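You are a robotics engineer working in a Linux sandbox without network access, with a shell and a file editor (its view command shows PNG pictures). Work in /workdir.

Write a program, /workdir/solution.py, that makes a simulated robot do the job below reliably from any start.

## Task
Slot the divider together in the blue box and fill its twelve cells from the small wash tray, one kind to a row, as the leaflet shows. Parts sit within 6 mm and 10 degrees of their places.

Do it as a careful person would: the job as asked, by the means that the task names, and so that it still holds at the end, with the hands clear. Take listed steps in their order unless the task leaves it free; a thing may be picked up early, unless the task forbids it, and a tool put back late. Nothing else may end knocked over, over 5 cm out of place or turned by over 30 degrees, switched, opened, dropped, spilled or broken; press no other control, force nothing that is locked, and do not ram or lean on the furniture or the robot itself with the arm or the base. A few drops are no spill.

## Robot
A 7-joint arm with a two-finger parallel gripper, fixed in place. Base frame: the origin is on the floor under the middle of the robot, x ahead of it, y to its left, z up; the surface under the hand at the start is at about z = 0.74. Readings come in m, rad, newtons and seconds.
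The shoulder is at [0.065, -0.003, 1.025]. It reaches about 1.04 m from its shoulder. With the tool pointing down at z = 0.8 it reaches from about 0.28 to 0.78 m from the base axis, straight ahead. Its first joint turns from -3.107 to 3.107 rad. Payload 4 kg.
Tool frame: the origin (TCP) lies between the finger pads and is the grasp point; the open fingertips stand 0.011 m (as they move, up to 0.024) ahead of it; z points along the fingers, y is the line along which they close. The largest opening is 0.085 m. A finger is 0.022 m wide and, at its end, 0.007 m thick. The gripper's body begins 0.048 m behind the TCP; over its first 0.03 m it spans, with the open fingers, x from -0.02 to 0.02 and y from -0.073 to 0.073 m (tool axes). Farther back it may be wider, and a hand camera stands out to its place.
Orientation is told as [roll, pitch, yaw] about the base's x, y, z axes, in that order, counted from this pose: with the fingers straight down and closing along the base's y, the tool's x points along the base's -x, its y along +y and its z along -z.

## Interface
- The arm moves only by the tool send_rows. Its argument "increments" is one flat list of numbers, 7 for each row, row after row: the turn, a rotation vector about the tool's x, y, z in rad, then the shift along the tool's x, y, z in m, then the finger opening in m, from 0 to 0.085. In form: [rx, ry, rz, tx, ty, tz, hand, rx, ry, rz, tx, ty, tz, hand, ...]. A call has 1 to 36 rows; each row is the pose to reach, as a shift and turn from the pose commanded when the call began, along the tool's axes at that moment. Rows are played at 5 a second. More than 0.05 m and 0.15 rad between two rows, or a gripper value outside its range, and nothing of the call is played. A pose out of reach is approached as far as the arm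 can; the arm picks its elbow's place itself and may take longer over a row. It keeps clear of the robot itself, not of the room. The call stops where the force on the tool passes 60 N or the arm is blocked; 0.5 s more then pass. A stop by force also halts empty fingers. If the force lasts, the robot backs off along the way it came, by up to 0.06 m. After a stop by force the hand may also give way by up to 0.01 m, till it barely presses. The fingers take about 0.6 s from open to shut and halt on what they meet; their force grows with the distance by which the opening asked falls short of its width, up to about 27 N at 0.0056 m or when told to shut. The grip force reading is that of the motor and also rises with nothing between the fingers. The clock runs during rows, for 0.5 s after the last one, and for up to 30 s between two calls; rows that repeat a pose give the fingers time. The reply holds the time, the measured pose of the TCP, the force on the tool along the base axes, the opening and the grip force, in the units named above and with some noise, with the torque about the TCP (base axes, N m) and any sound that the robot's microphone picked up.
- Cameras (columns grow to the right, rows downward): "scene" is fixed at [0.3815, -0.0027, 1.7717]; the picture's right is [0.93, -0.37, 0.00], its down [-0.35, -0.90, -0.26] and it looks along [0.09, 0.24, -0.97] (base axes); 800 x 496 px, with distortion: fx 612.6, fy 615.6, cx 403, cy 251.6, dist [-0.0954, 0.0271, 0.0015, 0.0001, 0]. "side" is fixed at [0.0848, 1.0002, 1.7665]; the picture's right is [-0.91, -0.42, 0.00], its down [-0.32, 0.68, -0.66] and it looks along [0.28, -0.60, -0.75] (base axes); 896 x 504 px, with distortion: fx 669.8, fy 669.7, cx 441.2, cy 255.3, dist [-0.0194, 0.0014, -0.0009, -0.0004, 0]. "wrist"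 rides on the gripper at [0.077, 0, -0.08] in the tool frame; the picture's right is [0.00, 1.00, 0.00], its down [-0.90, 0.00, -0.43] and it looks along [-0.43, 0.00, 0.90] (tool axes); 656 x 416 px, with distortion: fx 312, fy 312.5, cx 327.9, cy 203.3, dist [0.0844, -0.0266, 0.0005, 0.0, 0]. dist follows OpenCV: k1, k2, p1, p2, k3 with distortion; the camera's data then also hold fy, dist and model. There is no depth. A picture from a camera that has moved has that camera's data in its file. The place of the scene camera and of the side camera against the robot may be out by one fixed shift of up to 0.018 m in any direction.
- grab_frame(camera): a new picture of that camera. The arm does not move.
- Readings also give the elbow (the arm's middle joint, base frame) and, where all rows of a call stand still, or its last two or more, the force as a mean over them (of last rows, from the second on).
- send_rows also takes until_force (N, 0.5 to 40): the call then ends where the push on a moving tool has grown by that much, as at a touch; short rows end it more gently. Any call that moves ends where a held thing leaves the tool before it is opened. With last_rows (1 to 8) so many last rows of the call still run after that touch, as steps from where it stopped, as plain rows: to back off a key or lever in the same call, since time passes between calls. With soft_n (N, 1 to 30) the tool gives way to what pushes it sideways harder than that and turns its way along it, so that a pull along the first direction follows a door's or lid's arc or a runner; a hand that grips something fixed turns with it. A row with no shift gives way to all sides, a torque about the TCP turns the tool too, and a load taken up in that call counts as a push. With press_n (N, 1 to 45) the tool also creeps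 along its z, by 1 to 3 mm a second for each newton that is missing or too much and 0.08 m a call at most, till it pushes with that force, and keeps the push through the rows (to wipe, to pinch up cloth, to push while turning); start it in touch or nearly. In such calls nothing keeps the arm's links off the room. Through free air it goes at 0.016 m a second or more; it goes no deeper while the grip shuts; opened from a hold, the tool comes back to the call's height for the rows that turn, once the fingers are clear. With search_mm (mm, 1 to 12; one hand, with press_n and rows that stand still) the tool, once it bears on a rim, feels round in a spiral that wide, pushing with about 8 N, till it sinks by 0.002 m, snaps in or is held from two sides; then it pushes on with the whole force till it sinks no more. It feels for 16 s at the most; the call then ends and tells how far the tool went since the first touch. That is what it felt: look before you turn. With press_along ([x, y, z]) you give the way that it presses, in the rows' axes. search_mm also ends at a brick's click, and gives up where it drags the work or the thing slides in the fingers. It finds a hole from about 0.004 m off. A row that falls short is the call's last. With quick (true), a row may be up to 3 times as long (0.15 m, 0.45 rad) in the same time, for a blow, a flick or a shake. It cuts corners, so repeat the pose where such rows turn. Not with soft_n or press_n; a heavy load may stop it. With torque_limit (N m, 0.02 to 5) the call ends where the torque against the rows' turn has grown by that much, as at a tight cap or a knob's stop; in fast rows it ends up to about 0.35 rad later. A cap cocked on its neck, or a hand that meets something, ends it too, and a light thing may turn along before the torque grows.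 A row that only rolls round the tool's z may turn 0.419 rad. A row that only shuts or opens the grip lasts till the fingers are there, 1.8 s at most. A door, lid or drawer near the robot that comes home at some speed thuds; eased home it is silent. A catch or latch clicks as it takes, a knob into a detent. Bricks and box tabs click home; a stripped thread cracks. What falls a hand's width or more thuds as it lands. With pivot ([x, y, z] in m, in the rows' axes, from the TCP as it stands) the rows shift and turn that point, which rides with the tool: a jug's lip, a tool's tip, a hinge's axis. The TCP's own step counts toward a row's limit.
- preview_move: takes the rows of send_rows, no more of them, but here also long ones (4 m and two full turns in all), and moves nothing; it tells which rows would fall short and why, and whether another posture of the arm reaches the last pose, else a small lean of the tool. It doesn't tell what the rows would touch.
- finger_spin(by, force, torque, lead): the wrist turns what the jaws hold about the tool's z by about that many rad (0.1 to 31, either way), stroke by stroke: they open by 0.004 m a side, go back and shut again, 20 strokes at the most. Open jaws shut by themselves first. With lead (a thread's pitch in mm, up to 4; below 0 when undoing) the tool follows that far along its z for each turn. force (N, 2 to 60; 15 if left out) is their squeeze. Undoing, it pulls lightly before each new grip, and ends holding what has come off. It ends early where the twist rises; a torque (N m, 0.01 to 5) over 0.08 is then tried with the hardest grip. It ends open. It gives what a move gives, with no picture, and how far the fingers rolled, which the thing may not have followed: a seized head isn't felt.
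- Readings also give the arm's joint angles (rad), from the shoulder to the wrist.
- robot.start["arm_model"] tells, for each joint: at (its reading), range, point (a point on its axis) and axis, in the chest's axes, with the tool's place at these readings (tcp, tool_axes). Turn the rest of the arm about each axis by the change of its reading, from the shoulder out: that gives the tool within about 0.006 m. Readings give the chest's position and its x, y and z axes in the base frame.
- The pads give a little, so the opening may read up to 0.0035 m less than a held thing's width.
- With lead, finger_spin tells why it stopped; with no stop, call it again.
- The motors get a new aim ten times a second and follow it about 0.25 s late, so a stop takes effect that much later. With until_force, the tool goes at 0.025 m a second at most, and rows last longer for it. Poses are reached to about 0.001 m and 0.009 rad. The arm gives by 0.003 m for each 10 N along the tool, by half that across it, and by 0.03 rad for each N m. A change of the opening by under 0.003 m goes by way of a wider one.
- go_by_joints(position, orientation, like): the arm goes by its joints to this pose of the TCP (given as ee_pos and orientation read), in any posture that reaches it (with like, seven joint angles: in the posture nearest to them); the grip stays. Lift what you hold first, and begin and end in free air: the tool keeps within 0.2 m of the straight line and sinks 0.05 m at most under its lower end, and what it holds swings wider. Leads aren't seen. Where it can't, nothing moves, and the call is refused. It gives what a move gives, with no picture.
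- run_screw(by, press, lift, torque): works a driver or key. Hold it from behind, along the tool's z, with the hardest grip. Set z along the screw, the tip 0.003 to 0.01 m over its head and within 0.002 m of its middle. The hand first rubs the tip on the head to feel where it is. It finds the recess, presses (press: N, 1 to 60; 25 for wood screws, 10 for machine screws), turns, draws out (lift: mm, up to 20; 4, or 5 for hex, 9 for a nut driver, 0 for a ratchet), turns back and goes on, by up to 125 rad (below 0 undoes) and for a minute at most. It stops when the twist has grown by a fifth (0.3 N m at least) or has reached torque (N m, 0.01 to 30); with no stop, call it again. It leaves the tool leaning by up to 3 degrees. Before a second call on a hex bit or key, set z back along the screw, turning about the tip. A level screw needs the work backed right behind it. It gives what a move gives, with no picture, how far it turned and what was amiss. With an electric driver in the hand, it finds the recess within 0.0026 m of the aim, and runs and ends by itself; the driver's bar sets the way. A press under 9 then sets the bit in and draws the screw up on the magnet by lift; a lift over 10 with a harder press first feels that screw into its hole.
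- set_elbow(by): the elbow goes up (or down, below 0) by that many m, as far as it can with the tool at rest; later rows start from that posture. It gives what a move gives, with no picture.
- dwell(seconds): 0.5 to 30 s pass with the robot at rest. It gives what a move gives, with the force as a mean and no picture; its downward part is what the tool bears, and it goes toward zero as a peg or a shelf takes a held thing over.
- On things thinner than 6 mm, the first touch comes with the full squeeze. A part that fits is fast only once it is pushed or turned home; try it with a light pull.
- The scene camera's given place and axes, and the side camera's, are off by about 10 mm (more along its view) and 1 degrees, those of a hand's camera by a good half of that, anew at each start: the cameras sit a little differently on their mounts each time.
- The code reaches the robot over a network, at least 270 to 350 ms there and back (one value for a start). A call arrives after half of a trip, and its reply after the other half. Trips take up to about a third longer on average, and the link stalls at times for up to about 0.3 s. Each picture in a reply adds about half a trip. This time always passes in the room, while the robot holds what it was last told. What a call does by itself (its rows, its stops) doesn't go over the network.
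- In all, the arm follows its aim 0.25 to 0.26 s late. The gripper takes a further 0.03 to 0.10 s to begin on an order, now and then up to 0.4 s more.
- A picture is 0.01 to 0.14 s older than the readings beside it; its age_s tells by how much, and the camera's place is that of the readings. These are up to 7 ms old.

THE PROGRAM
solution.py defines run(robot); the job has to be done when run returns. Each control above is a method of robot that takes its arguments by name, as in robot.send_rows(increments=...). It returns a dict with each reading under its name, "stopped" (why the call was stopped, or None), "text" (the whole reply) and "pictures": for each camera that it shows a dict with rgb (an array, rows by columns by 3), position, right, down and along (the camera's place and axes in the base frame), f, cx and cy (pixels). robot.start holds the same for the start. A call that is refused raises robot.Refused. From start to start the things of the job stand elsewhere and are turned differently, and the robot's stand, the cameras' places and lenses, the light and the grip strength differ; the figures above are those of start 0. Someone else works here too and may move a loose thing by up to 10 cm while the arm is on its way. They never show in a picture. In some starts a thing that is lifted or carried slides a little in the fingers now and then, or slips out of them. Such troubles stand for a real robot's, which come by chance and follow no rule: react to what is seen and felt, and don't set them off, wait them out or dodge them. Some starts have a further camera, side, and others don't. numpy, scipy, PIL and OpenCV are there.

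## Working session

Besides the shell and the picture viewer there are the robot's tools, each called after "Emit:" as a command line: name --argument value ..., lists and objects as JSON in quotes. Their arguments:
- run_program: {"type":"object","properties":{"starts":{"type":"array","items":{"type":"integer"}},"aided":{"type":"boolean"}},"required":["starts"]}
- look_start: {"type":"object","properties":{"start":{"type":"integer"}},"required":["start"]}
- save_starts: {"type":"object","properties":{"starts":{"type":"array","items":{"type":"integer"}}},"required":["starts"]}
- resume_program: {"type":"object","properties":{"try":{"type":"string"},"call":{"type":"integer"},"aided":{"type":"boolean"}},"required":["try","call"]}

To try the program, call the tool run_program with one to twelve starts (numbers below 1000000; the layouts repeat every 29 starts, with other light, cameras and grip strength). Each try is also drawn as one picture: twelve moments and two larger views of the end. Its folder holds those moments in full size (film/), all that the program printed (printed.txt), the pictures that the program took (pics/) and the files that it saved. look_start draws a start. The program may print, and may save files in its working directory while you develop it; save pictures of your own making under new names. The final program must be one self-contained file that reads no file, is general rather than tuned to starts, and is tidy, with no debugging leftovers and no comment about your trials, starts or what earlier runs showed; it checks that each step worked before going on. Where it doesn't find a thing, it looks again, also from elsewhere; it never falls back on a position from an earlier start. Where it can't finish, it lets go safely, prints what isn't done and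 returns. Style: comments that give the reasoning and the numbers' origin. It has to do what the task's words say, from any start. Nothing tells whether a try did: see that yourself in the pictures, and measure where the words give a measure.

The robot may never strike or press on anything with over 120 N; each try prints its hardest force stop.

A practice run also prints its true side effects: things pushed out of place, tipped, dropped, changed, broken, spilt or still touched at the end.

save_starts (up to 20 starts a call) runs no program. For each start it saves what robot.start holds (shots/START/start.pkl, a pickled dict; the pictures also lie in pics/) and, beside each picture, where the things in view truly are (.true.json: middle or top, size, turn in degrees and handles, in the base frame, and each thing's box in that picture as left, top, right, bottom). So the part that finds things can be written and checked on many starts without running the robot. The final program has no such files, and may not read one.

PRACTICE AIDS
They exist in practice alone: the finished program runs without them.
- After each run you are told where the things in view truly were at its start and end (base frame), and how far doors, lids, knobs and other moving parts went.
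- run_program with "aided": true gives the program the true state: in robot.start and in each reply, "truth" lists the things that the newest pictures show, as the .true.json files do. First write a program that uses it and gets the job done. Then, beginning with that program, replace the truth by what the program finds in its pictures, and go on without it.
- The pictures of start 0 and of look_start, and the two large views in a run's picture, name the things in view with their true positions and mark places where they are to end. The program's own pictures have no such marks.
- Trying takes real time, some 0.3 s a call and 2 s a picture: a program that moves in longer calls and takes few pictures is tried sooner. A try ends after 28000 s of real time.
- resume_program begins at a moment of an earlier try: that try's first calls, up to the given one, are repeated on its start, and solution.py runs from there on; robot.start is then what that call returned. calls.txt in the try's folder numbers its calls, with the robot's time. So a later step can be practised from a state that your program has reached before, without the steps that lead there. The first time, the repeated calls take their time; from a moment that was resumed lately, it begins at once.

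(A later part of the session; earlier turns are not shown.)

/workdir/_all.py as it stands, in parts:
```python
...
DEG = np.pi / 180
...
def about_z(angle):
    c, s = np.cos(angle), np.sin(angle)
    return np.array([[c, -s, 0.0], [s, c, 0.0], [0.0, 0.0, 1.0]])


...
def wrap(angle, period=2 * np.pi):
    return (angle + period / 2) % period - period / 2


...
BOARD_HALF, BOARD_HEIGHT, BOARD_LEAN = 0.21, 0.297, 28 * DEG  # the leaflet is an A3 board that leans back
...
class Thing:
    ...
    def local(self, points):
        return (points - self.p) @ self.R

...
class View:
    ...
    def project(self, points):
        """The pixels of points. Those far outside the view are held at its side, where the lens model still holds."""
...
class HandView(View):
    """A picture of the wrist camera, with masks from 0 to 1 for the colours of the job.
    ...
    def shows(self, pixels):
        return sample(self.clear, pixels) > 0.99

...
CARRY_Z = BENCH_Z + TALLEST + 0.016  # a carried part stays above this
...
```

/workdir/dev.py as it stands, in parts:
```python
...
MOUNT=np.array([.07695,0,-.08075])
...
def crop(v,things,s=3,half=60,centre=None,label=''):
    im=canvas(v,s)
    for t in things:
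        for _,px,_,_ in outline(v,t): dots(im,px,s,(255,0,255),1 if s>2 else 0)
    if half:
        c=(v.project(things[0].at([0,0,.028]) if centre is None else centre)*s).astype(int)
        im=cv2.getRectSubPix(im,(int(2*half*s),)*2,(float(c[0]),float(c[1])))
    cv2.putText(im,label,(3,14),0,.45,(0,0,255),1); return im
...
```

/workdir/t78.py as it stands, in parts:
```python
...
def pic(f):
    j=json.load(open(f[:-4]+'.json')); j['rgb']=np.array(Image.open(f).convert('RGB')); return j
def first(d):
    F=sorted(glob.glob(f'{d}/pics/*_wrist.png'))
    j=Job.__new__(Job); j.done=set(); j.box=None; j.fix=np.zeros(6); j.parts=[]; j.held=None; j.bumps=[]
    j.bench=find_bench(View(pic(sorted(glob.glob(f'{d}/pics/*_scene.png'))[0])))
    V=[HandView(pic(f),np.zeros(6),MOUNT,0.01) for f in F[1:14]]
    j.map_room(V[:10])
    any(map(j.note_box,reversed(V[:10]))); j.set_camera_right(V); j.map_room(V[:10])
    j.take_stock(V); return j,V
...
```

View /workdir/runs/048_start5819/film.png

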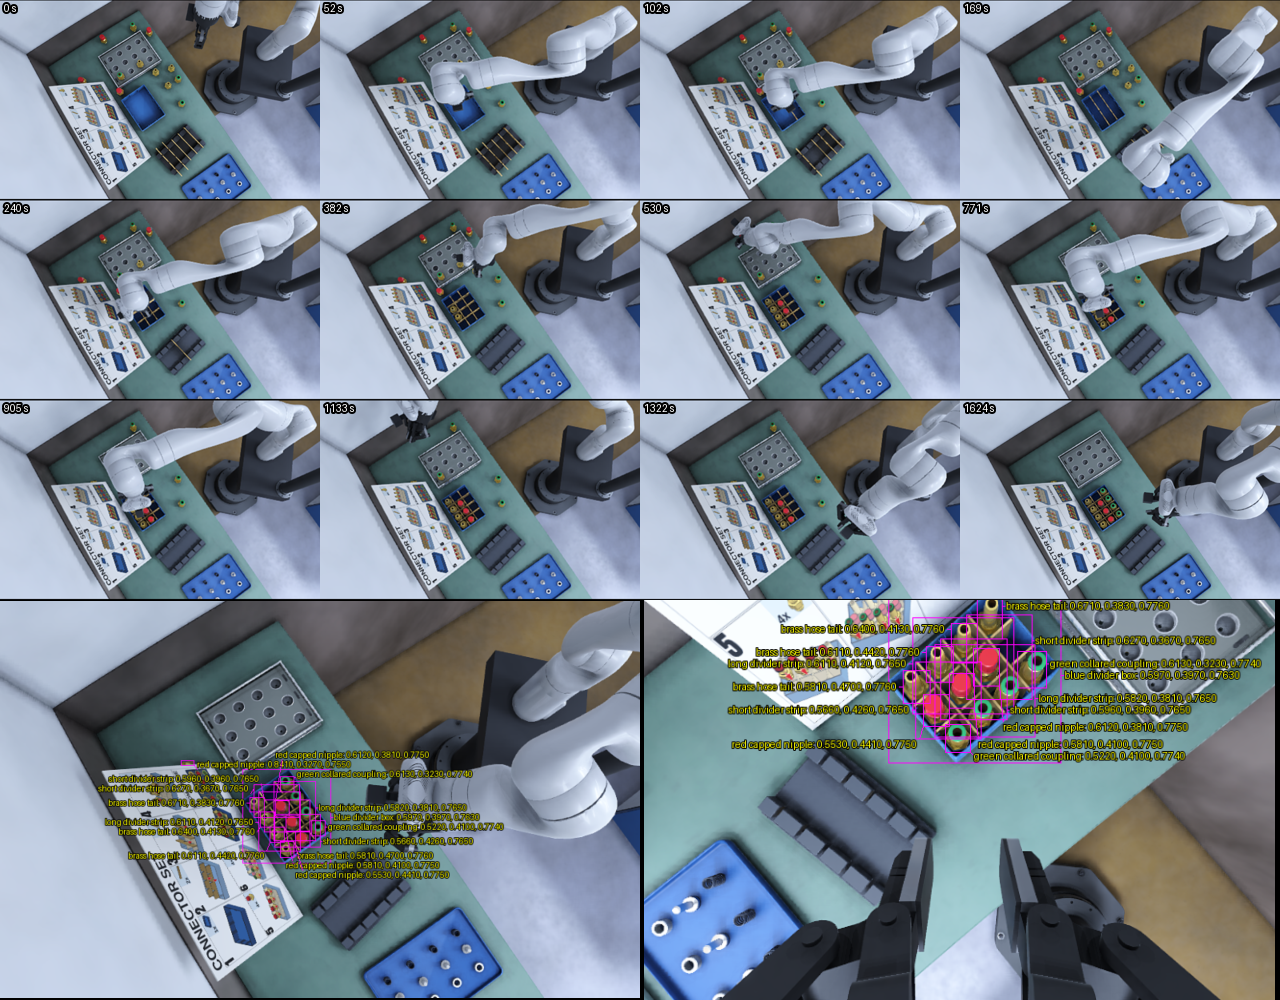

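```bash
cd /workdir; sed -n 57,203p src/f_find.py; ls runs/048_start5819/pics | wc -l
```

```text
def respond(plan, pattern, angles):
    """For each cell of the plan: how well the pattern matches there at best, and at which of the angles."""
    best, best_angle = np.full(plan.shape, -np.inf), np.zeros(plan.shape)
    for angle in angles:
        turned = ndimage.rotate(pattern, -angle / DEG, reshape=False, order=1)
        score = cv2.filter2D(plan.astype(np.float32), -1, turned, borderType=cv2.BORDER_CONSTANT)
        best_angle[score > best] = angle
        best = np.maximum(best, score)
    return best, best_angle


def find_boards(bench, views):
    """A leaflet's foot is an edge 42 cm long (85 cells of 5 mm), with white behind it and bench before and beside."""
    grid = plan_grid(bench, step=0.005)
    white, bare = (sightings(views, grid, mask).mean(0).filled(0) for mask in ("white", "bench"))
    pattern = np.zeros((121, 121), np.float32)
    pattern[54:66, 12:109] = -1
    pattern[60:66, 18:103] = 1
    scores, angles = respond(white - bare, pattern / abs(pattern).sum(), np.arange(-30, 31, 3) * DEG)
    scores[:len(grid) // 2] = 0  # it stands behind the work
    boards = []
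    while scores.max() > 0.4:  # of 1 for a whole foot; things before it hide some
        row, col = np.unravel_index(scores.argmax(), scores.shape)
        board = Thing("board", grid[row, col], about_z(bench.yaw + angles[row, col]) @ turn([-BOARD_LEAN, 0, 0]))
        boards.append(refine(board, views, freedom(0.01, 0, 0.05), (16, 8, 4)))
        scores[:, max(col - 80, 0):col + 80] = 0
    return boards


def spot_box(view, last_seen):
    """The (x, y, yaw) of a blue patch with the box's size and shape, or None.

    Larger things are blue too, and the picture's edge may cut them to that size. So a cut patch only counts within
    12 cm of the box as it was last seen, which is a little more than others may move it.
    """
    a, b = view.chroma()
    blue = np.clip(b, 0.0, 0.6) + np.clip(-a - 0.3, 0, 0.4) * (b > 0)  # more blue, or less red, than the bench
    mask = cv2.morphologyEx((blue * view.clear > 0.4).astype(np.uint8), cv2.MORPH_OPEN, np.ones((2, 2)))
    mask = cv2.morphologyEx(mask, cv2.MORPH_CLOSE, np.ones((15, 15)))  # bridges the strips
    found = []
    for contour in cv2.findContours(mask, cv2.RETR_EXTERNAL, cv2.CHAIN_APPROX_NONE)[0]:
        if len(contour) > 100:
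            flat = view.on_level(cv2.convexHull(contour)[:, 0], BENCH_Z + BOX_HEIGHT)[:, :2].astype(np.float32)
            centre, size, angle = cv2.minAreaRect(flat)
            misfit = np.abs(np.sort(size)[::-1] - 2 * BOX_HALF - 0.004).max()  # a wall seen from outside adds to it
            whole = (contour > 0).all() and (contour + 1 < [view.width, view.height]).all()
            near = last_seen and np.linalg.norm(centre - last_seen.p[:2]) < 0.12
            if (whole or near) and misfit < 0.018 and cv2.contourArea(flat) > 0.85 * size[0] * size[1]:
                found.append((misfit, [*centre, (angle + 90 * (size[0] < size[1])) * DEG]))
    return np.array(min(found)[1]) if found else None


def standing_guesses(bench, views, boards, box):
    """Lists of guesses for the upright parts outside the box.

    All parts stand through the heights of 38 to 46 mm, where rack and tray do not. Only a point inside a part has
    a part's colour from every side, so the mean over the views is a cut in which strips are lines and fittings dots.
    """
    grid = plan_grid(bench)
    outside = (abs(box.local(grid)[..., :2]) > BOX_HALF).any(2) & ~in_print(grid + 0.042 * UP, boards)

    def cut(mask):
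        seen = np.ma.concatenate([sightings(views, grid + z * UP, mask, boards) for z in (0.038, 0.046)])
        return seen.mean(0).filled(0) * outside

    line = np.zeros((61, 61))  # a line about as long as a short strip, with nothing 8 mm to either side
    line[[26, 30, 34], 2:-2] = np.c_[[-0.5, 1, -0.5]] / 57
    best, angles = respond(cut("card"), line, np.arange(0, 180, 1.5) * DEG)
    strips, plan = [], cut("part")
    while best.max() > 0.3:  # the bars are low: every guess still has to pass a fit
        peak = np.unravel_index(best.argmax(), best.shape)
        foot, R = grid[peak] + RACK_FLOOR * UP, about_z(bench.yaw + angles[peak])
        strips.append([Thing(kind, foot, R) for kind in STRIP_HALF])
        off = abs((grid - foot) @ R)
        best[(off < [0.11, 0.02, 1]).all(2)] = 0
        plan[(off < [0.11, 0.004, 1]).all(2)] *= 0.5

    best = ndimage.gaussian_filter(plan, 4) - 0.5 * ndimage.gaussian_filter(plan, 8)  # dots some 2 cm across
    peaks = (best > 0.28) & (best == ndimage.maximum_filter(best, 15))
    feet = grid[peaks][np.argsort(-best[peaks])]
    return [[Thing(kind, foot, np.eye(3)) for kind in PROFILES] for foot in feet] + strips


def unexplained_spots(bench, views, boards):
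    """Yields points up to 8 cm over the bench that look like a part from all sides, but like no part known yet."""
    grid = np.concatenate([plan_grid(bench, z, 0.005)[:, :, None] for z in np.arange(0.003, 0.08, 0.011)], 2)
    part, news = (sightings(views, grid, mask, boards) for mask in ("part", "news"))
    evidence = part.mean(0).filled(0) ** 4 * np.sqrt(news.mean(0).filled(0)) * (part.count(0) >= 2)
    evidence[in_print(grid, boards)] = 0
    best = ndimage.gaussian_filter(evidence, (2, 2, 0.5), mode="nearest")
    for _ in range(6):
        if best.max() < 0.1:
            return
        middle = grid[np.unravel_index(best.argmax(), best.shape)]
        yield middle
        best[np.linalg.norm((grid - middle)[..., :2], axis=3) < 2 * HEX_RADIUS] = 0


def find_parts(bench, views, boards, box, seated, vacant):
    """The parts for the vacant seats: first those that stand, then any that fell into a seat, then those that lie."""
    explain(views, seated)
    parts = []

    def missing():
        wanted, found = (collections.Counter(thing.kind for thing in things) for things in (vacant, parts))
        return list(wanted - found)

    def take(guesses, fit, least):
        near = [view for view in views if view.shows(view.project([guesses[0].middle]))[0]]
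        if near:
            part = fit(guesses, near)
            part.dbg = (agreement(part, near), overlap(part, near)[1])  #DBG
            if fit is not fit_standing or .35 < part.dbg[0] < .6: say('      try', fit.__name__, part.kind, part.p, part.lean / DEG, np.array(part.dbg))  #DBG
            new = all(np.linalg.norm(part.middle - other.middle) > 0.012 for other in seated + parts)
            if new and is_there(part, near, least):
                parts.append(part)
                explain(views, seated + parts)

    for guesses in standing_guesses(bench, views, boards, box):
        take(guesses, fit_standing, 0.56)
    for goal in vacant:
        kinds = [kind for kind in missing() if kind == goal.kind or {kind, goal.kind} <= set(PROFILES)]
        if kinds and overlap(goal, views)[1] > 0:
            take([Thing(kind, goal.p, goal.R) for kind in kinds], fit_near, 0.6)
    for middle in unexplained_spots(bench, views, boards) if missing() else ():
        if missing():
            take(any_way_up(missing(), middle), fit_fallen, 0.4)  # it may be half hidden by rack or tray
    return parts


class Patch:
    """An obstacle that fills the marked cells of a plan up to a height."""

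    def __init__(self, bench, mask, height):
        self.bench, self.height, self.p, self.size = bench, height, bench.p, np.inf
        self.apart = ndimage.distance_transform_edt(~mask) * CELL

    def distance(self, points):
        local = self.bench.local(points) + [PLAN_LENGTH, 0, 0]
        cell = np.clip(np.round(local[..., :2] / CELL), 0, np.array(self.apart.shape[::-1]) - 1).astype(int)
        beyond = np.linalg.norm(local[..., :2] - cell * CELL, axis=-1) - CELL
        return np.hypot(np.maximum(self.apart[cell[..., 1], cell[..., 0]], beyond),
                        np.maximum(local[..., 2] - self.height, 0))


508
```

```bash
cd /workdir && cat > t83.py <<'E'
from t78 import *
d='runs/048_start5819'
j,V=first(d)
P=np.array([.841,.327,.755])
for b in j.boards: print('board',j.bench.local(b.p),wrap(b.yaw-j.bench.yaw)/DEG,b.lean/DEG,'part in board',b.local(P)*1e3, 'flat',(P-b.p)@about_z(b.yaw)*1e3)
print('bench',j.bench.local(P)*1e3,j.bench.local(np.array([.91,.327,.769]))*1e3, BOARD_HALF,BOARD_LEAN/DEG,BOARD_HEIGHT,CARRY_Z)
F=sorted(glob.glob(f'{d}/pics/*_wrist.png'))
out=[]
for f in F[90:]:
    v=HandView(pic(f),j.fix,MOUNT,.01); px=v.project([P])
    if v.shows(px)[0]: out.append((f,v.p,np.linalg.norm(v.p-P)))
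b=min(j.boards,key=lambda b:np.linalg.norm(b.p-P))
out.sort(key=lambda o:-b.local(o[1])[0]+o[2])
ims=[]
for f,p,r in out[:12]:
    v=HandView(pic(f),j.fix,MOUNT,.01); ims.append(crop(v,[],3,60,P,f[-13:-10]+' '+str(b.local(p))))
cv2.imwrite('v/a.png',np.vstack([np.hstack(ims[i:i+4]) for i in range(0,12,4)]))
E
./py t83.py; grep -n "" runs/048_start5819/calls.txt | awk '$2>525 && $2<570' | cut -d: -f2- | tr '\n' ';'
```

```text
SURVEY done 0 parts {'red nipple': 4, 'green coupling': 4, 'hose tail': 4, 'long strip': 2, 'short strip': 3} []
board [-0.44  0.35  0.  ] -0.04742329731108693 27.999999999999993 part in board [213.44  19.11  27.15] flat [213.44  29.62  15.  ]
board [-1.18  0.35  0.  ] -0.1632763396789829 27.999999999999993 part in board [954.13  21.28  28.3 ] flat [954.13  32.07  15.  ]
bench [-223.44  380.85   15.  ] [-174.64  429.63   29.  ] 0.21 28.0 0.297 0.8220000000000001
282 525.6 s set_elbow;283 525.9 s grab_frame;284 527.7 s send_rows;285 530.3 s send_rows;286 531.3 s send_rows;287 533.1 s send_rows;288 535.1 s send_rows;289 536.6 s send_rows;290 540.7 s send_rows;291 541.0 s grab_frame;292 542.6 s send_rows;293 544.2 s send_rows;294 547.0 s send_rows;295 551.4 s send_rows;296 553.1 s send_rows;297 554.9 s send_rows;298 556.5 s send_rows;299 558.7 s send_rows;300 559.0 s grab_frame;301 565.6 s send_rows;302 565.9 s grab_frame;303 567.7 s send_rows;
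```

View /workdir/v/a.png

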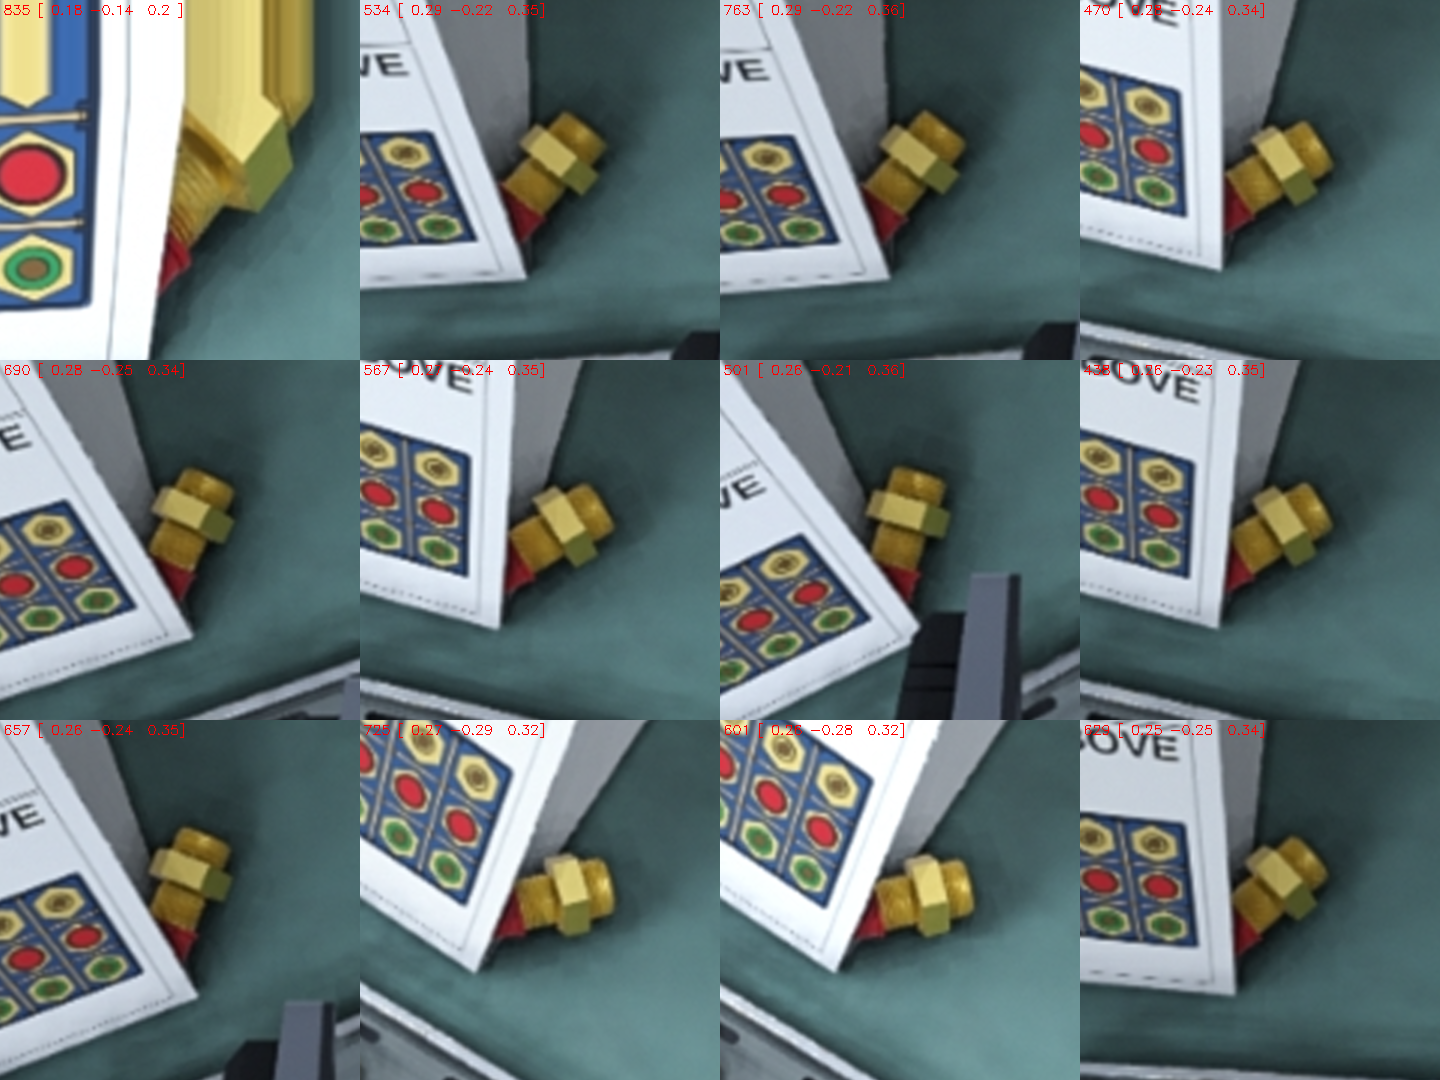

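```bash
cd /workdir && cat src/d_edges.py
```

```text
# ======================================================================================================================
# The things of the job
# ======================================================================================================================

def prism(radius, low, high, sides=24):
    angles = (np.arange(sides) + 0.5) * 2 * np.pi / sides
    return np.array([[radius * np.cos(a), radius * np.sin(a), z] for z in (low, high) for a in angles])


def block(half_x, half_y, low, high):
    return np.array(list(itertools.product((-half_x, half_x), (-half_y, half_y), (low, high))))


# Sizes as measured on the things. Each thing's origin is the middle of its foot, with z up and x along its length.
BOX_HALF, BOX_HEIGHT, BOX_FLOOR = np.array([0.0855, 0.0645]), 0.046, 0.006
STRIP_HALF = {"long strip": 0.0815, "short strip": 0.0605}
STRIP_HEIGHT, STRIP_THICK = 0.038, 0.003
RACK_FLOOR, TRAY_FLOOR = 0.012, 0.006  # how high over the bench the strips' rack and the wash tray hold a part
BOARD_HALF, BOARD_HEIGHT, BOARD_LEAN = 0.21, 0.297, 28 * DEG  # the leaflet is an A3 board that leans back
# A fitting is a stack of (radius, from, to, colour): a thread, a hexagon of 30 mm across flats, and its own top.
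HEX_RADIUS = 0.0173
THREAD, HEXAGON = (0.012, 0.001, 0.014, "brass"), (HEX_RADIUS, 0.014, 0.024, "brass")
PROFILES = {"hose tail": [THREAD, HEXAGON, (0.008, 0.024, 0.060, "brass")],
            "red nipple": [THREAD, HEXAGON, (0.0095, 0.024, 0.04, "brass"), (0.0115, 0.04, 0.058, "red")],
            "green coupling": [THREAD, HEXAGON, (0.0105, 0.024, 0.049, "brass"), (0.0107, 0.052, 0.055, "green")]}
GRIP_WIDTH = {"long strip": STRIP_THICK, "short strip": STRIP_THICK,
              "hose tail": 0.016, "red nipple": 0.023, "green coupling": 0.022}

# What the camera sees of each kind: convex pieces, as (corners, colour). A strip's corners are cut by 2 mm, and
# the box's rim is rounded, which puts its outline 1.2 mm under its top.
SHAPES = {kind: [(prism(r, low, high, 6 if r == HEX_RADIUS else 24), colour) for r, low, high, colour in profile]
          for kind, profile in PROFILES.items()}
SHAPES.update({kind: [(np.vstack([block(half, STRIP_THICK / 2, 0.002, STRIP_HEIGHT - 0.002),
                                  block(half - 0.002, STRIP_THICK / 2, 0, STRIP_HEIGHT)]), "card")]
               for kind, half in STRIP_HALF.items()})
SHAPES["box"] = [(block(*BOX_HALF, 0.002, BOX_HEIGHT - 0.0012), "blue")]
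BORES = {"hose tail": [(prism(0.005, 0.0599, 0.06), "dark")]}  # from above, the bore is its clearest mark
# Flat things are known by a run of edges: the bench by its right and front edge, the leaflet by its sides and foot.
BORDERS = {"bench": ([(0, 0.5, 0), (0, 0, 0), (-1.2, 0, 0)], "green"),
           "board": ([(BOARD_HALF, 0, 0.2), (BOARD_HALF, 0, 0), (-BOARD_HALF, 0, 0), (-BOARD_HALF, 0, 0.2)], "white")}

# The leaflet's steps as (kind, x, y, turn in degrees) in the box, whose cells have a pitch of 42 mm. Its view from
# above shows every hexagon with two flats towards the box's ends.
PLACES = ([("long strip", 0, y, 0) for y in (0.021, -0.021)]
          + [("short strip", x, 0, 90) for x in (0, -0.042, 0.042)]
          + [(kind, x, y, 0) for kind, y in zip(PROFILES, (0.042, 0, -0.042)) for x in (-0.063, -0.021, 0.021, 0.063)])
MIDDLE = 0.022  # about the height of the centre of mass of any part


class Thing:
    """A thing of a known kind at a pose."""

    def __init__(self, kind, p, R):
        self.kind, self.p, self.R = kind, np.array(p, float), R

    @property
    def is_strip(self):
        return self.kind in STRIP_HALF

    @property
    def middle(self):
        return self.at(MIDDLE * UP)

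    @property
    def yaw(self):
        return bearing(self.R[:, 0])

    @property
    def lean(self):
        return np.arccos(np.clip(self.R[2, 2], -1, 1))

    @property
    def bottom(self):
        return self.corners()[:, 2].min()

    def at(self, local):
        return np.asarray(local) @ self.R.T + self.p

    def local(self, points):
        return (points - self.p) @ self.R

    def moved(self, x):
        """A copy that is shifted by x[:3] and turned about its middle by x[3:]."""
        middle, R = self.middle, turn(x[3:6])
        return Thing(self.kind, middle + x[:3] + R @ (self.p - middle), R @ self.R)

    def seen_from(self, p, R):
        """A copy whose pose is counted from (p, R)."""
        return Thing(self.kind, (self.p - p) @ R, R.T @ self.R)

    def carried(self, p, R):
        """The inverse of seen_from."""
        return Thing(self.kind, p + R @ self.p, R @ self.R)

    def corners(self):
        return self.at(np.vstack([corners for corners, _ in SHAPES[self.kind]]))

    def points(self):
        """Points on the surface, close enough together to check for collisions."""
        corners = self.corners()
        return np.linspace(corners[:4], corners[4:8], 25).reshape(-1, 3) if self.is_strip else corners

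    def solids(self):
        if self.kind in PROFILES:
            return [Solid(self.at([0, 0, (low + high) / 2]), self.R, [r, r, (high - low) / 2], True)
                    for r, low, high, _ in PROFILES[self.kind]]
        if self.is_strip:
            half = [STRIP_HALF[self.kind], STRIP_THICK / 2, STRIP_HEIGHT / 2]
            return [Solid(self.at([0, 0, half[2]]), self.R, half)]
        if self.kind == "board":  # made 6 cm thick towards the back, so that no path slips through it
            return [Solid(self.at([0, 0.03, 0.1]), self.R, [BOARD_HALF, 0.03, BOARD_HEIGHT - 0.1])]
        (x, y), z, wall = BOX_HALF, BOX_HEIGHT / 2, 0.0015
        return ([Solid(self.at([side * (x - wall), 0, z]), self.R, [wall, y, z]) for side in (-1, 1)]
                + [Solid(self.at([0, side * (y - wall), z]), self.R, [x, wall, z]) for side in (-1, 1)])


def seat(box, place):
    """The part that belongs at this place, as it is to stand."""
    kind, x, y, angle = place
    return Thing(kind, box.at([x, y, BOX_FLOOR]), box.R @ about_z(angle * DEG))


def symmetry(kind):
    """The turn after which a part looks the same again."""
    return np.pi if kind in STRIP_HALF else np.pi / 3


def turned_copies(thing, step=None):
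    angles = np.arange(0, 359 * DEG, step or symmetry(thing.kind))
    return [Thing(thing.kind, thing.p, about_z(angle) @ thing.R) for angle in angles]


def sits_at(part, goal):
    """The task's 6 mm and 10 degrees, less a margin for the error of measuring."""
    return (part.kind == goal.kind and np.linalg.norm(part.middle - goal.middle) < 0.0055 and part.lean < 8 * DEG
            and abs(wrap(part.yaw - goal.yaw, symmetry(part.kind))) < 7.5 * DEG)


def laid_flat(strip, foot, towards):
    """The strip with the same face up as now, lying level from its foot in this direction."""
    face = np.sign(strip.R[2, 1]) * UP
    return Thing(strip.kind, foot + STRIP_THICK / 2 * UP, np.c_[np.cross(face, towards), face, towards])


def at_rest(part):
    """Take out the small errors of a fit: nearly upright is upright, nearly flat is flat, none is in the bench."""
    if part.lean < 3 * DEG:
        part = Thing(part.kind, part.middle - MIDDLE * UP, about_z(part.yaw))
    if part.is_strip and part.corners()[:, 2].max() < BENCH_Z + 0.007:
        return laid_flat(part, [*part.p[:2], BENCH_Z], unit(part.R[:, 2] * [1, 1, 0]))
    return Thing(part.kind, part.p + max(BENCH_Z - part.bottom, 0) * UP, part.R)


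# ======================================================================================================================
# Pictures
# ======================================================================================================================

# Weights of R, G and B that make each colour stand out; all but "dark" are nearly blind to greys.
TINTS = {"blue": (-0.5, -0.5, 1.0), "brass": (0.8, 0.2, -1.0), "card": (0.8, 0.2, -1.0), "red": (1.0, -1.0, 0.0),
         "green": (-1.0, 1.0, 0.0), "white": (1.0, -0.5, 0.0), "dark": (-0.4, -0.4, 0.0)}


def sample(image, pixels):
    """The image's values at an array of (column, row); zero outside it."""
    flat = np.asarray(pixels, np.float32).reshape(len(pixels), -1, 2)
    values = cv2.remap(image, flat, None, cv2.INTER_LINEAR, borderMode=cv2.BORDER_CONSTANT)
    return values.reshape(np.shape(pixels)[:-1] + image.shape[2:])


def fill_hull(image, pixels, value):
    hull = cv2.convexHull(np.round(np.reshape(pixels, (-1, 2)) * 16).astype(np.int32))
    cv2.fillConvexPoly(image, hull, value, cv2.LINE_8, 4)


def is_bench(a, b):
    """The bench's dull green has about three quarters as much red as green, and as much blue as green."""
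    return (a < -0.13) & (a > -0.55) & (abs(b) < 0.15) & (a + b < -0.17)


class View:
    """A picture with its camera. `fix` is a shift and a turn, in the camera's axes, that sets its mount right."""

    def __init__(self, picture, fix=(0.0,) * 6):
        self.rgb = np.ascontiguousarray(picture["rgb"])
        self.height, self.width = self.rgb.shape[:2]
        self.focal = np.array([picture["f"], picture.get("fy", picture["f"])])
        self.centre = np.array([picture["cx"], picture["cy"]])
        self.dist = np.array(picture.get("dist", np.zeros(5)), float)
        self.p0 = np.array(picture["position"], float)
        u, _, vt = np.linalg.svd(np.c_[picture["right"], picture["down"], picture["along"]])
        self.R0 = u @ vt  # the given axes are rounded; this is the nearest true rotation
        self.correct(fix)

    def correct(self, fix):
        self.p = self.p0 + self.R0 @ fix[:3]
        self.R = self.R0 @ turn(fix[3:6])
        return self

    def project(self, points):
        """The pixels of points. Those far outside the view are held at its side, where the lens model still holds."""
        q = (np.asarray(points) - self.p) @ self.R
        depth = np.maximum(q[..., 2], 1e-3)
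        x, y = np.clip(q[..., 0] / depth, -1.5, 1.5), np.clip(q[..., 1] / depth, -1.2, 1.2)
        k1, k2, p1, p2, k3 = self.dist
        r2 = x * x + y * y
        gain = 1 + r2 * (k1 + r2 * (k2 + r2 * k3))
        u = x * gain + 2 * p1 * x * y + p2 * (r2 + 2 * x * x)
        v = y * gain + 2 * p2 * x * y + p1 * (r2 + 2 * y * y)
        return np.stack([u, v], -1) * self.focal + self.centre

    def on_level(self, pixels, z):
        """Where the rays through a list of pixels meet the height z."""
        flat = ((np.asarray(pixels, float) - self.centre) / self.focal).reshape(-1, 1, 2)
        ideal = cv2.undistortPointsIter(flat, np.eye(3), self.dist, None, None, (3, 20, 1e-9))[:, 0]
        rays = unit(np.c_[ideal, np.ones(len(ideal))]) @ self.R.T
        return self.p + rays * ((z - self.p[2]) / np.minimum(rays[:, 2:], -1e-3))

    def chroma(self):
        """log(red / green) and log(blue / green), which shade leaves alone; the 10 calms the grain of dark pixels."""
        log = np.log(self.rgb.astype(np.float32) + 10)
        return log[..., 0] - log[..., 1], log[..., 2] - log[..., 1]


class HandView(View):
    """A picture of the wrist camera, with masks from 0 to 1 for the colours of the job.

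    `clear` is where the fingers do not hide the view; `screens` are solids that may hide the thing looked for.
    """

    def __init__(self, picture, fix, mount, opening):
        super().__init__(picture, fix)
        self.masks, self.screens = {}, []
        R = self.R0 @ CAMERA_AXES.T
        self.tool, self.opening = (self.p0 - R @ mount, R), opening
        self.mask_fingers()

        # The bench serves as a colour card: it is brought to a chroma of (-0.27, 0) and a brightness of 1.
        a, b = (cv2.GaussianBlur(c, (0, 0), 0.7) for c in self.chroma())
        bright = self.rgb.mean(2, dtype=np.float32)
        bench = is_bench(a, b)
        if bench.mean() > 0.03:
            a, b = a - np.median(a[bench]) - 0.27, b - np.median(b[bench])
            bright /= np.median(bright[bench])
        # Each ramp lies between the bench's chroma and the colour's own. Brass and the tan strips both lack blue.
        red = ramp(a + 0.3 * b, 0.15, 0.4) * ramp(a, 0.15, 0.3)
        green = ramp(-a, 0.45, 0.65) * ramp(-b, 0.03, 0.12)
        part = np.maximum.reduce([ramp(-b, 0.12, 0.3), red, green])
        brass = part - np.maximum(red, green)
        bench = is_bench(a - 0.06, b) & (bright > 0.35)
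        white = ramp(bright, 1.1, 1.25) * ~bench
        # Strong light bleaches a strip's top edge: a streak under 9 pixels wide, its red at the end of the range.
        # Other edges glare too, so in `card` it gets just the value that speaks neither for a strip nor against it.
        streak = cv2.morphologyEx(self.rgb[..., 0], cv2.MORPH_TOPHAT, np.ones((9, 9)))
        glare = ramp(self.rgb[..., 0], 225.0, 250.0) * ramp(streak, 20.0, 50.0) * (b < 0.05)
        self.store(red=red, green=green, part=part, brass=brass, bench=bench, white=white, glare=glare,
                   card=np.maximum(brass, 0.6 * glare))

    def store(self, **masks):
        """Masks are kept as bytes, since a survey holds over a hundred of them."""
        self.masks.update({name: np.round(255.0 * mask).astype(np.uint8) for name, mask in masks.items()})

    def mask(self, name, window=...):
        return self.masks[name][window] / np.float32(255)

    def mask_fingers(self):
        p, R = self.tool
        hand = np.zeros((self.height, self.width), np.uint8)
        for finger in self.project(finger_points(self.opening) @ R.T + p).reshape(2, 18, -1, 2):
            for k in range(finger.shape[1] - 1):
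                fill_hull(hand, finger[:, k:k + 2], 1)
        self.clear = 1 - cv2.dilate(hand, np.ones((7, 7))).astype(np.float32)

    def tint(self, colour, pixels):
        """How strongly the pixels show a colour. Glare is given the tint that well-lit card has, some 85 levels."""
        tint = sample(self.rgb, pixels) @ np.array(TINTS[colour])
        return np.maximum(tint, sample(self.masks["glare"], pixels) - 170.0) if colour == "card" else tint

    def shows(self, pixels):
        return sample(self.clear, pixels) > 0.99

    def silhouette(self, things, margin):
        mask = np.zeros((self.height, self.width), np.uint8)
        for thing in things:
            for corners, _ in SHAPES[thing.kind]:
                fill_hull(mask, self.project(thing.at(corners)), 1)
        return cv2.dilate(mask, np.ones((2 * margin + 1,) * 2)).astype(np.float32)

    def screened(self, points, solids):
        """Which points are hidden by a solid? Parts are 6 cm high, so that much of each line of sight is tried."""
        sight = points + np.arange(0.002, 0.06, 0.002)[:, None, None] * unit(self.p - points)
        hidden = np.zeros(len(points), bool)
        for solid in near_to(solids, sight.reshape(-1, 3), 0):
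            hidden |= (solid.distance(sight) < 0).any(0)
        return hidden


def explain(views, things):
    """Mark in each view the pixels that these things do not account for (`open`) and the parts among them (`news`)."""
    for view in views:
        part = view.mask("part")
        unexplained = view.clear * (1 - view.silhouette(things, 1) * part)
        view.store(open=unexplained, news=unexplained * part)
```

```bash
cd /workdir && cat src/e_things.py
```

```text
# ======================================================================================================================
# Fitting a thing to pictures
# ======================================================================================================================

Piece = collections.namedtuple("Piece", "corners pixels lengths normals colour depth")


def piece_in(view, thing, corners, colour):
    """A convex piece of a thing as the view shows it: the corners and sides of its hull, in their order."""
    pixels = view.project(thing.at(corners))
    order = cv2.convexHull(pixels.astype(np.float32), returnPoints=False)[:, 0]
    sides = np.roll(pixels[order], -1, axis=0) - pixels[order]
    return Piece(corners[order], pixels[order], np.linalg.norm(sides, axis=1), unit(sides[:, ::-1] * [1, -1] + 1e-12),
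                 colour, np.linalg.norm(thing.at(corners.mean(0)) - view.p))


def outline(view, thing, fine=True):
    """Yields the edges that the thing should show: points on it, their pixels, outward normals, the colour inside.

    A fine outline of the box is its rim alone, since its foot is rounded and lies in shade.
    """
    if thing.kind in BORDERS:
        corners, colour = BORDERS[thing.kind]
        sides = np.linspace(corners[:-1], corners[1:], 121)
        points, onward = sides[:-1].reshape(-1, 3), sides[1:].reshape(-1, 3)
        pixels = view.project(thing.at(points))
        yield points, pixels, unit(view.project(thing.at(onward)) - pixels + 1e-9)[:, ::-1] * [1, -1], colour
        return
    pieces = [piece_in(view, thing, *shape) for shape in SHAPES[thing.kind] + BORES.get(thing.kind, [])]
    for piece in pieces:
        along = np.r_[0, np.cumsum(piece.lengths)]  # a point every 2.5 pixels, 300 at the most
        where = np.interp(np.arange(0, along[-1], max(2.5, along[-1] / 300)), along, np.arange(len(along)))
        side, share = where.astype(int), (where % 1)[:, None]
        points = piece.corners[side] * (1 - share) + np.roll(piece.corners, -1, axis=0)[side] * share
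        pixels = view.project(thing.at(points))
        free = points[:, 2] > (piece.corners[:, 2].max() - 1e-4 if fine and thing.kind == "box" else -1)
        for other in pieces:  # no edge shows behind another piece, nor of brass against brass
            if other is not piece and (piece.colour == "brass" or other.depth < piece.depth):
                free &= np.einsum("nkc,kc->nk", pixels[:, None] - other.pixels, other.normals).max(1) > 1.5
        if view.screens and free.any():
            free &= ~view.screened(thing.at(points), view.screens)
        if free.any():
            yield points[free], pixels[free], piece.normals[side][free], piece.colour


def find_edges(view, colour, pixels, normals, reach):
    """Along each normal, within `reach` pixels: is there a clear fall of the colour, and where is it steepest?"""
    steps = np.arange(-reach - 3, reach + 3.1, 0.5)  # 3 pixels (6 steps) to spare for the filter
    grid = pixels[:, None] + steps[:, None] * normals[:, None]
    fall = -2 * ndimage.gaussian_filter1d(view.tint(colour, grid), 2.0, axis=1, order=1, mode="nearest")
    clear = ndimage.minimum_filter1d(sample(view.clear, grid), 9, axis=1) > 0.99
    rows, best = np.arange(len(pixels)), fall[:, 6:-6].argmax(1) + 6
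    before, peak, after = (fall[rows, best + k] for k in (-1, 0, 1))
    offset = steps[best] + 0.25 * (after - before) / np.maximum(2 * peak - before - after, 1e-6)  # top of a parabola
    steep = (peak > 4) & (peak >= np.maximum(before, after))  # 4 levels a pixel is more than grain gives
    return steep & clear[rows, best] & clear[:, len(steps) // 2], pixels + offset[:, None] * normals


def match_outline(view, thing, reach):
    """Rows of: a point on the thing, the pixel where its edge was found, the edge's normal."""
    matches = [np.zeros((0, 7))]
    for points, pixels, normals, colour in outline(view, thing, fine=reach < 8):
        found, edge = find_edges(view, colour, pixels, normals, reach)
        matches.append(np.c_[points, edge, normals][found])
    return np.vstack(matches)


def misses(view, thing, match):
    return np.sum((view.project(thing.at(match[:, :3])) - match[:, 3:5]) * match[:, 5:], 1)


def freedom(shift, rise, yaw, lean=0.0):
    """The ways in which a fit may move a thing, each as large as its error is expected to be."""
    spread = np.array([shift, shift, rise, lean, lean, yaw])
    return np.diag(spread)[spread > 0]


def refine(thing, views, free, reaches):
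    """Draw the thing's outline onto the nearest edges, looking less far (pixels) in each round."""
    x = np.zeros(len(free))
    for reach in reaches:
        matches = [match_outline(view, thing.moved(x @ free), reach) for view in views]
        scale = reach / 6

        def residuals(x):
            # A Cauchy loss lets false edges go; a weak pull to the first guess holds what the edges leave open.
            guess = thing.moved(x @ free)
            miss = np.concatenate([misses(view, guess, match) for view, match in zip(views, matches)])
            return np.r_[scale * np.sign(miss) * np.sqrt(np.log1p((miss / scale) ** 2)), 0.5 * x]
        x = least_squares(residuals, x, ftol=1e-4, max_nfev=15).x
    return thing.moved(x @ free)


def calibrate(box, views, fix):
    """Fit the box and the camera's mount together: only with the right mount do views from all sides agree."""
    x = np.r_[0, 0, 0, fix * 100]  # in units of 10 mm and 10 mrad
    free = freedom(0.01, 0, 0.01)
    for reach in (20, 10, 6, 4):  # a mount that is off by 6 mm and 0.6 degrees shifts near edges by 10 to 15 pixels
        matches = [match_outline(view.correct(x[3:] * 0.01), box.moved(x[:3] @ free), reach) for view in views]

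        def residuals(x):
            guess = box.moved(x[:3] @ free)
            return np.concatenate([misses(v.correct(x[3:] * 0.01), guess, m) for v, m in zip(views, matches)])
        x = least_squares(residuals, x, loss="cauchy", f_scale=reach / 8, ftol=1e-5).x
    return box.moved(x[:3] @ free), x[3:] * 0.01


def agreement(thing, views):
    """The share of the thing's visible outline that has an edge of its colour within about a pixel."""
    good = sum(np.sum(abs(misses(view, thing, match_outline(view, thing, 3))) < 1.2) for view in views)
    seen = sum(np.sum(view.shows([pixels - 2 * normals, pixels + 2 * normals]).all(0))  # an edge needs both its sides
               for view in views for _, pixels, normals, _ in outline(view, thing))
    return good / max(seen, 20)


def overlap(thing, views):
    """Let the open pixels under the thing vote: its own colour for it, bench against it, another part's neither.

    Returns the sum of the votes, weighed by area in mm2, and their mean. Bench counts for less against a strip,
    which has notches and may be half hidden by the rack.
    """
    total = area = 0.0
    for view in views:
        pieces = sorted(SHAPES[thing.kind], key=lambda shape: -np.linalg.norm(thing.at(shape[0].mean(0)) - view.p))
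        hulls = [view.project(thing.at(corners)) for corners, _ in pieces]
        low, high = (np.clip(end(np.vstack(hulls), 0) + margin, 0, [view.width, view.height]).astype(int)
                     for end, margin in ((np.min, -1), (np.max, 2)))
        if (high - low).min() < 2:
            continue
        window = np.s_[low[1]:high[1], low[0]:high[0]]
        label = np.zeros((high - low)[::-1], np.uint8)
        for k, hull in enumerate(hulls):
            fill_hull(label, hull - low, k + 1)
        weight = view.mask("open", window) * (1000 * np.linalg.norm(thing.p - view.p) / view.focal[0]) ** 2
        for k, (_, colour) in enumerate(pieces):
            vote = view.mask("part", window) + view.mask(colour, window) - (0.6 if thing.is_strip else 1.1)
            total += np.sum((weight * vote)[label == k + 1])
        area += np.sum(weight[label > 0])
    return total, total / max(area, 500)


def merit(thing, views):
    """Ranks rival fits by both their edges and the area that they account for."""
    return agreement(thing, views) * max(overlap(thing, views)[0], 1) ** 0.5


def is_there(part, views, least):
    """Edges and colours must both speak for a part. A fitting with two thirds of its edges found needs less colour."""
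    score = agreement(part, views)
    return score > least and overlap(part, views)[1] > (0.15 if score < 0.68 or part.is_strip else 0)


def climb(thing, views, steps):
    """A coarse fit: take steps (shifts and turns in the thing's axes) for as long as the overlap grows."""
    steps = np.diag(steps)[np.nonzero(steps)]
    best = overlap(thing, views)[0]
    for scale in (1, 1, 0.5, 0.25):
        for step in np.vstack([steps, -steps]) * scale:
            for _ in range(8):
                guess = thing.moved(np.r_[thing.R @ step[:3], thing.R @ step[3:]])
                score = overlap(guess, views)[0]
                if score <= best:
                    break
                thing, best = guess, score
    return thing


def hex_contrast(part, view, spins):
    """For each spin of a fitting about its axis: how much contrast lies along the visible edges of its hexagon?

    These edges are partly brass against brass, so any change of colour counts.
    """
    radius, low, high, _ = HEXAGON
    corners = np.array([prism(radius, low, high, 6) @ about_z(-spin) for spin in spins])
    along = corners[:, [1, 2, 3, 4, 5, 0, 7, 8, 9, 10, 11, 6]] - corners
    points = np.hstack([corners + share * along for share in np.linspace(0.1, 0.9, 6)])
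    along = np.tile(along, (1, 6, 1))
    sight = part.local(view.p) - points
    pixels = view.project(part.at(points))
    seen = (np.sum(np.cross(along, UP) * sight, 2) > 0) | (sight[..., 2] * (points[..., 2] - (low + high) / 2) > 0)
    seen &= view.shows(pixels)
    if seen.sum(1).min() < 4:
        return np.zeros(len(spins))
    seen[seen] = ~view.screened(part.at(points[seen]), view.screens + [s for s in part.solids() if s.half[0] < radius])
    across = 0.7 * unit(view.project(part.at(points + 0.05 * along)) - pixels)[..., ::-1] * [1, -1]
    image = cv2.GaussianBlur(view.rgb.astype(np.float32), (0, 0), 0.6)
    scores = []
    for shift in itertools.product(np.arange(-2, 2.1, 0.5), repeat=2):  # the part's place may be off by 2 pixels
        step = np.linalg.norm(sample(image, pixels + shift + across) - sample(image, pixels + shift - across), axis=2)
        scores.append(np.sum(np.sqrt(step) * seen, 1) / np.maximum(seen.sum(1), 4))
    return np.max(scores, 0) * seen.mean()


def turn_to_hex(part, views, span=30):
    """Spin a fitting by up to `span` degrees either way until its hexagon fits."""
    spins = np.linspace(-span, span, 31) * DEG
    scores = ndimage.gaussian_filter1d(sum(hex_contrast(part, view, spins) for view in views), 0.8)
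    return Thing(part.kind, part.p, part.R @ about_z(spins[np.argmax(scores - 1e-6 * abs(spins))]))


def sharpen(part, views, free, reaches):
    """A fine fit. A fitting's place and spin depend on each other, so they are fitted in turn."""
    part = refine(part, views, free, reaches)
    if part.is_strip:
        return part
    return turn_to_hex(refine(turn_to_hex(part, views), views, free, (3,)), views, 10)


def fit_standing(guesses, views):
    """The best fit among upright parts of different kinds at one spot."""
    if guesses[0].is_strip:
        fits = [refine(climb(guess, views, [0.008, 0.002, 0, 0, 0, 0]), views, freedom(0.003, 0, 0.2), (5, 3))
                for guess in guesses]
        # A short strip fits a long one in all but its ends, so the long one wins a near tie.
        return max(fits, key=lambda fit: agreement(fit, views) + 0.06 * (fit.kind == "long strip"))
    free = freedom(0.003, 0.002, 0.1)
    fits = [refine(climb(guess, views, [0.008, 0.008, 0, 0, 0, 0]), views, free, (4, 3)) for guess in guesses]
    part = sharpen(max(fits, key=lambda fit: merit(fit, views)), views, free, (3,))
    for level in (BENCH_Z, BENCH_Z + TRAY_FLOOR):
        if abs(part.p[2] - level) < TRAY_FLOOR / 2:
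            part.p[2] = level
    return part


def fit_near(guesses, views):
    """The best fit among guesses that are nearly right but may be off in any way."""
    fits = [sharpen(guess, views, freedom(0.003, 0.003, 0.1, 0.1), (8, 6, 4, 3)) for guess in guesses]
    return max(fits, key=lambda fit: merit(fit, views))


def any_way_up(kinds, middle):
    """Guesses for a fallen part. A fitting that lies on its hexagon and its top leans by about 97 degrees."""
    guesses = []
    for kind in kinds:
        leans = (0, 45, 90) if kind in STRIP_HALF else (10, 55, 97, 135, 170)
        for lean, yaw in itertools.product(leans, range(0, 360, 20)):
            R = about_z(yaw * DEG) @ turn([lean * DEG, 0, 0])
            guesses.append(Thing(kind, middle - MIDDLE * R[:, 2], R))
    return guesses


def fit_fallen(guesses, views):
    """Fit the likeliest guess of each kind and lean coarsely, and the five best of these finely."""
    ranked = sorted(guesses, key=lambda guess: overlap(guess, views)[0])
    likeliest = {(guess.kind, round(guess.lean, 1)): guess for guess in ranked}
    fits = [climb(guess, views, [0.016, 0.006, 0.006, 0.3, 0.12, 0.12] if guess.is_strip
                  else [0.006, 0.006, 0.006, 0.25, 0.25, 0]) for guess in likeliest.values()]
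    return fit_near(sorted(fits, key=lambda fit: -overlap(fit, views)[0])[:5], views)


def notch_contrast(strip, views):
    """How unlike the strip are the places of its notches? Long strips are notched from above, short from below."""
    places, start = ((-0.042, 0, 0.042), 0.021) if strip.kind == "long strip" else ((-0.021, 0.021), 0.0)
    notches = np.array([[x, 0, start + z] for x in places for z in np.arange(0.003, 0.015, 0.002)])
    total = 0.0
    for view in views:
        pixels = view.project(strip.at([notches + [aside, 0, 0] for aside in (-0.007, 0, 0.007)]))
        left, notch, right = sample(view.rgb, pixels).astype(float)
        unlike = np.minimum(np.linalg.norm(notch - left, axis=1), np.linalg.norm(notch - right, axis=1))
        total += np.sum(unlike * sample(view.clear, pixels).min(0))
    return total


def by_notches(strip, views):
    """A strip's outline does not tell its top from its foot; its notches do."""
    flipped = Thing(strip.kind, strip.at(STRIP_HEIGHT * UP), strip.R @ np.diag([1, -1, -1]))
    return max(strip, flipped, key=lambda either: notch_contrast(either, views))
```

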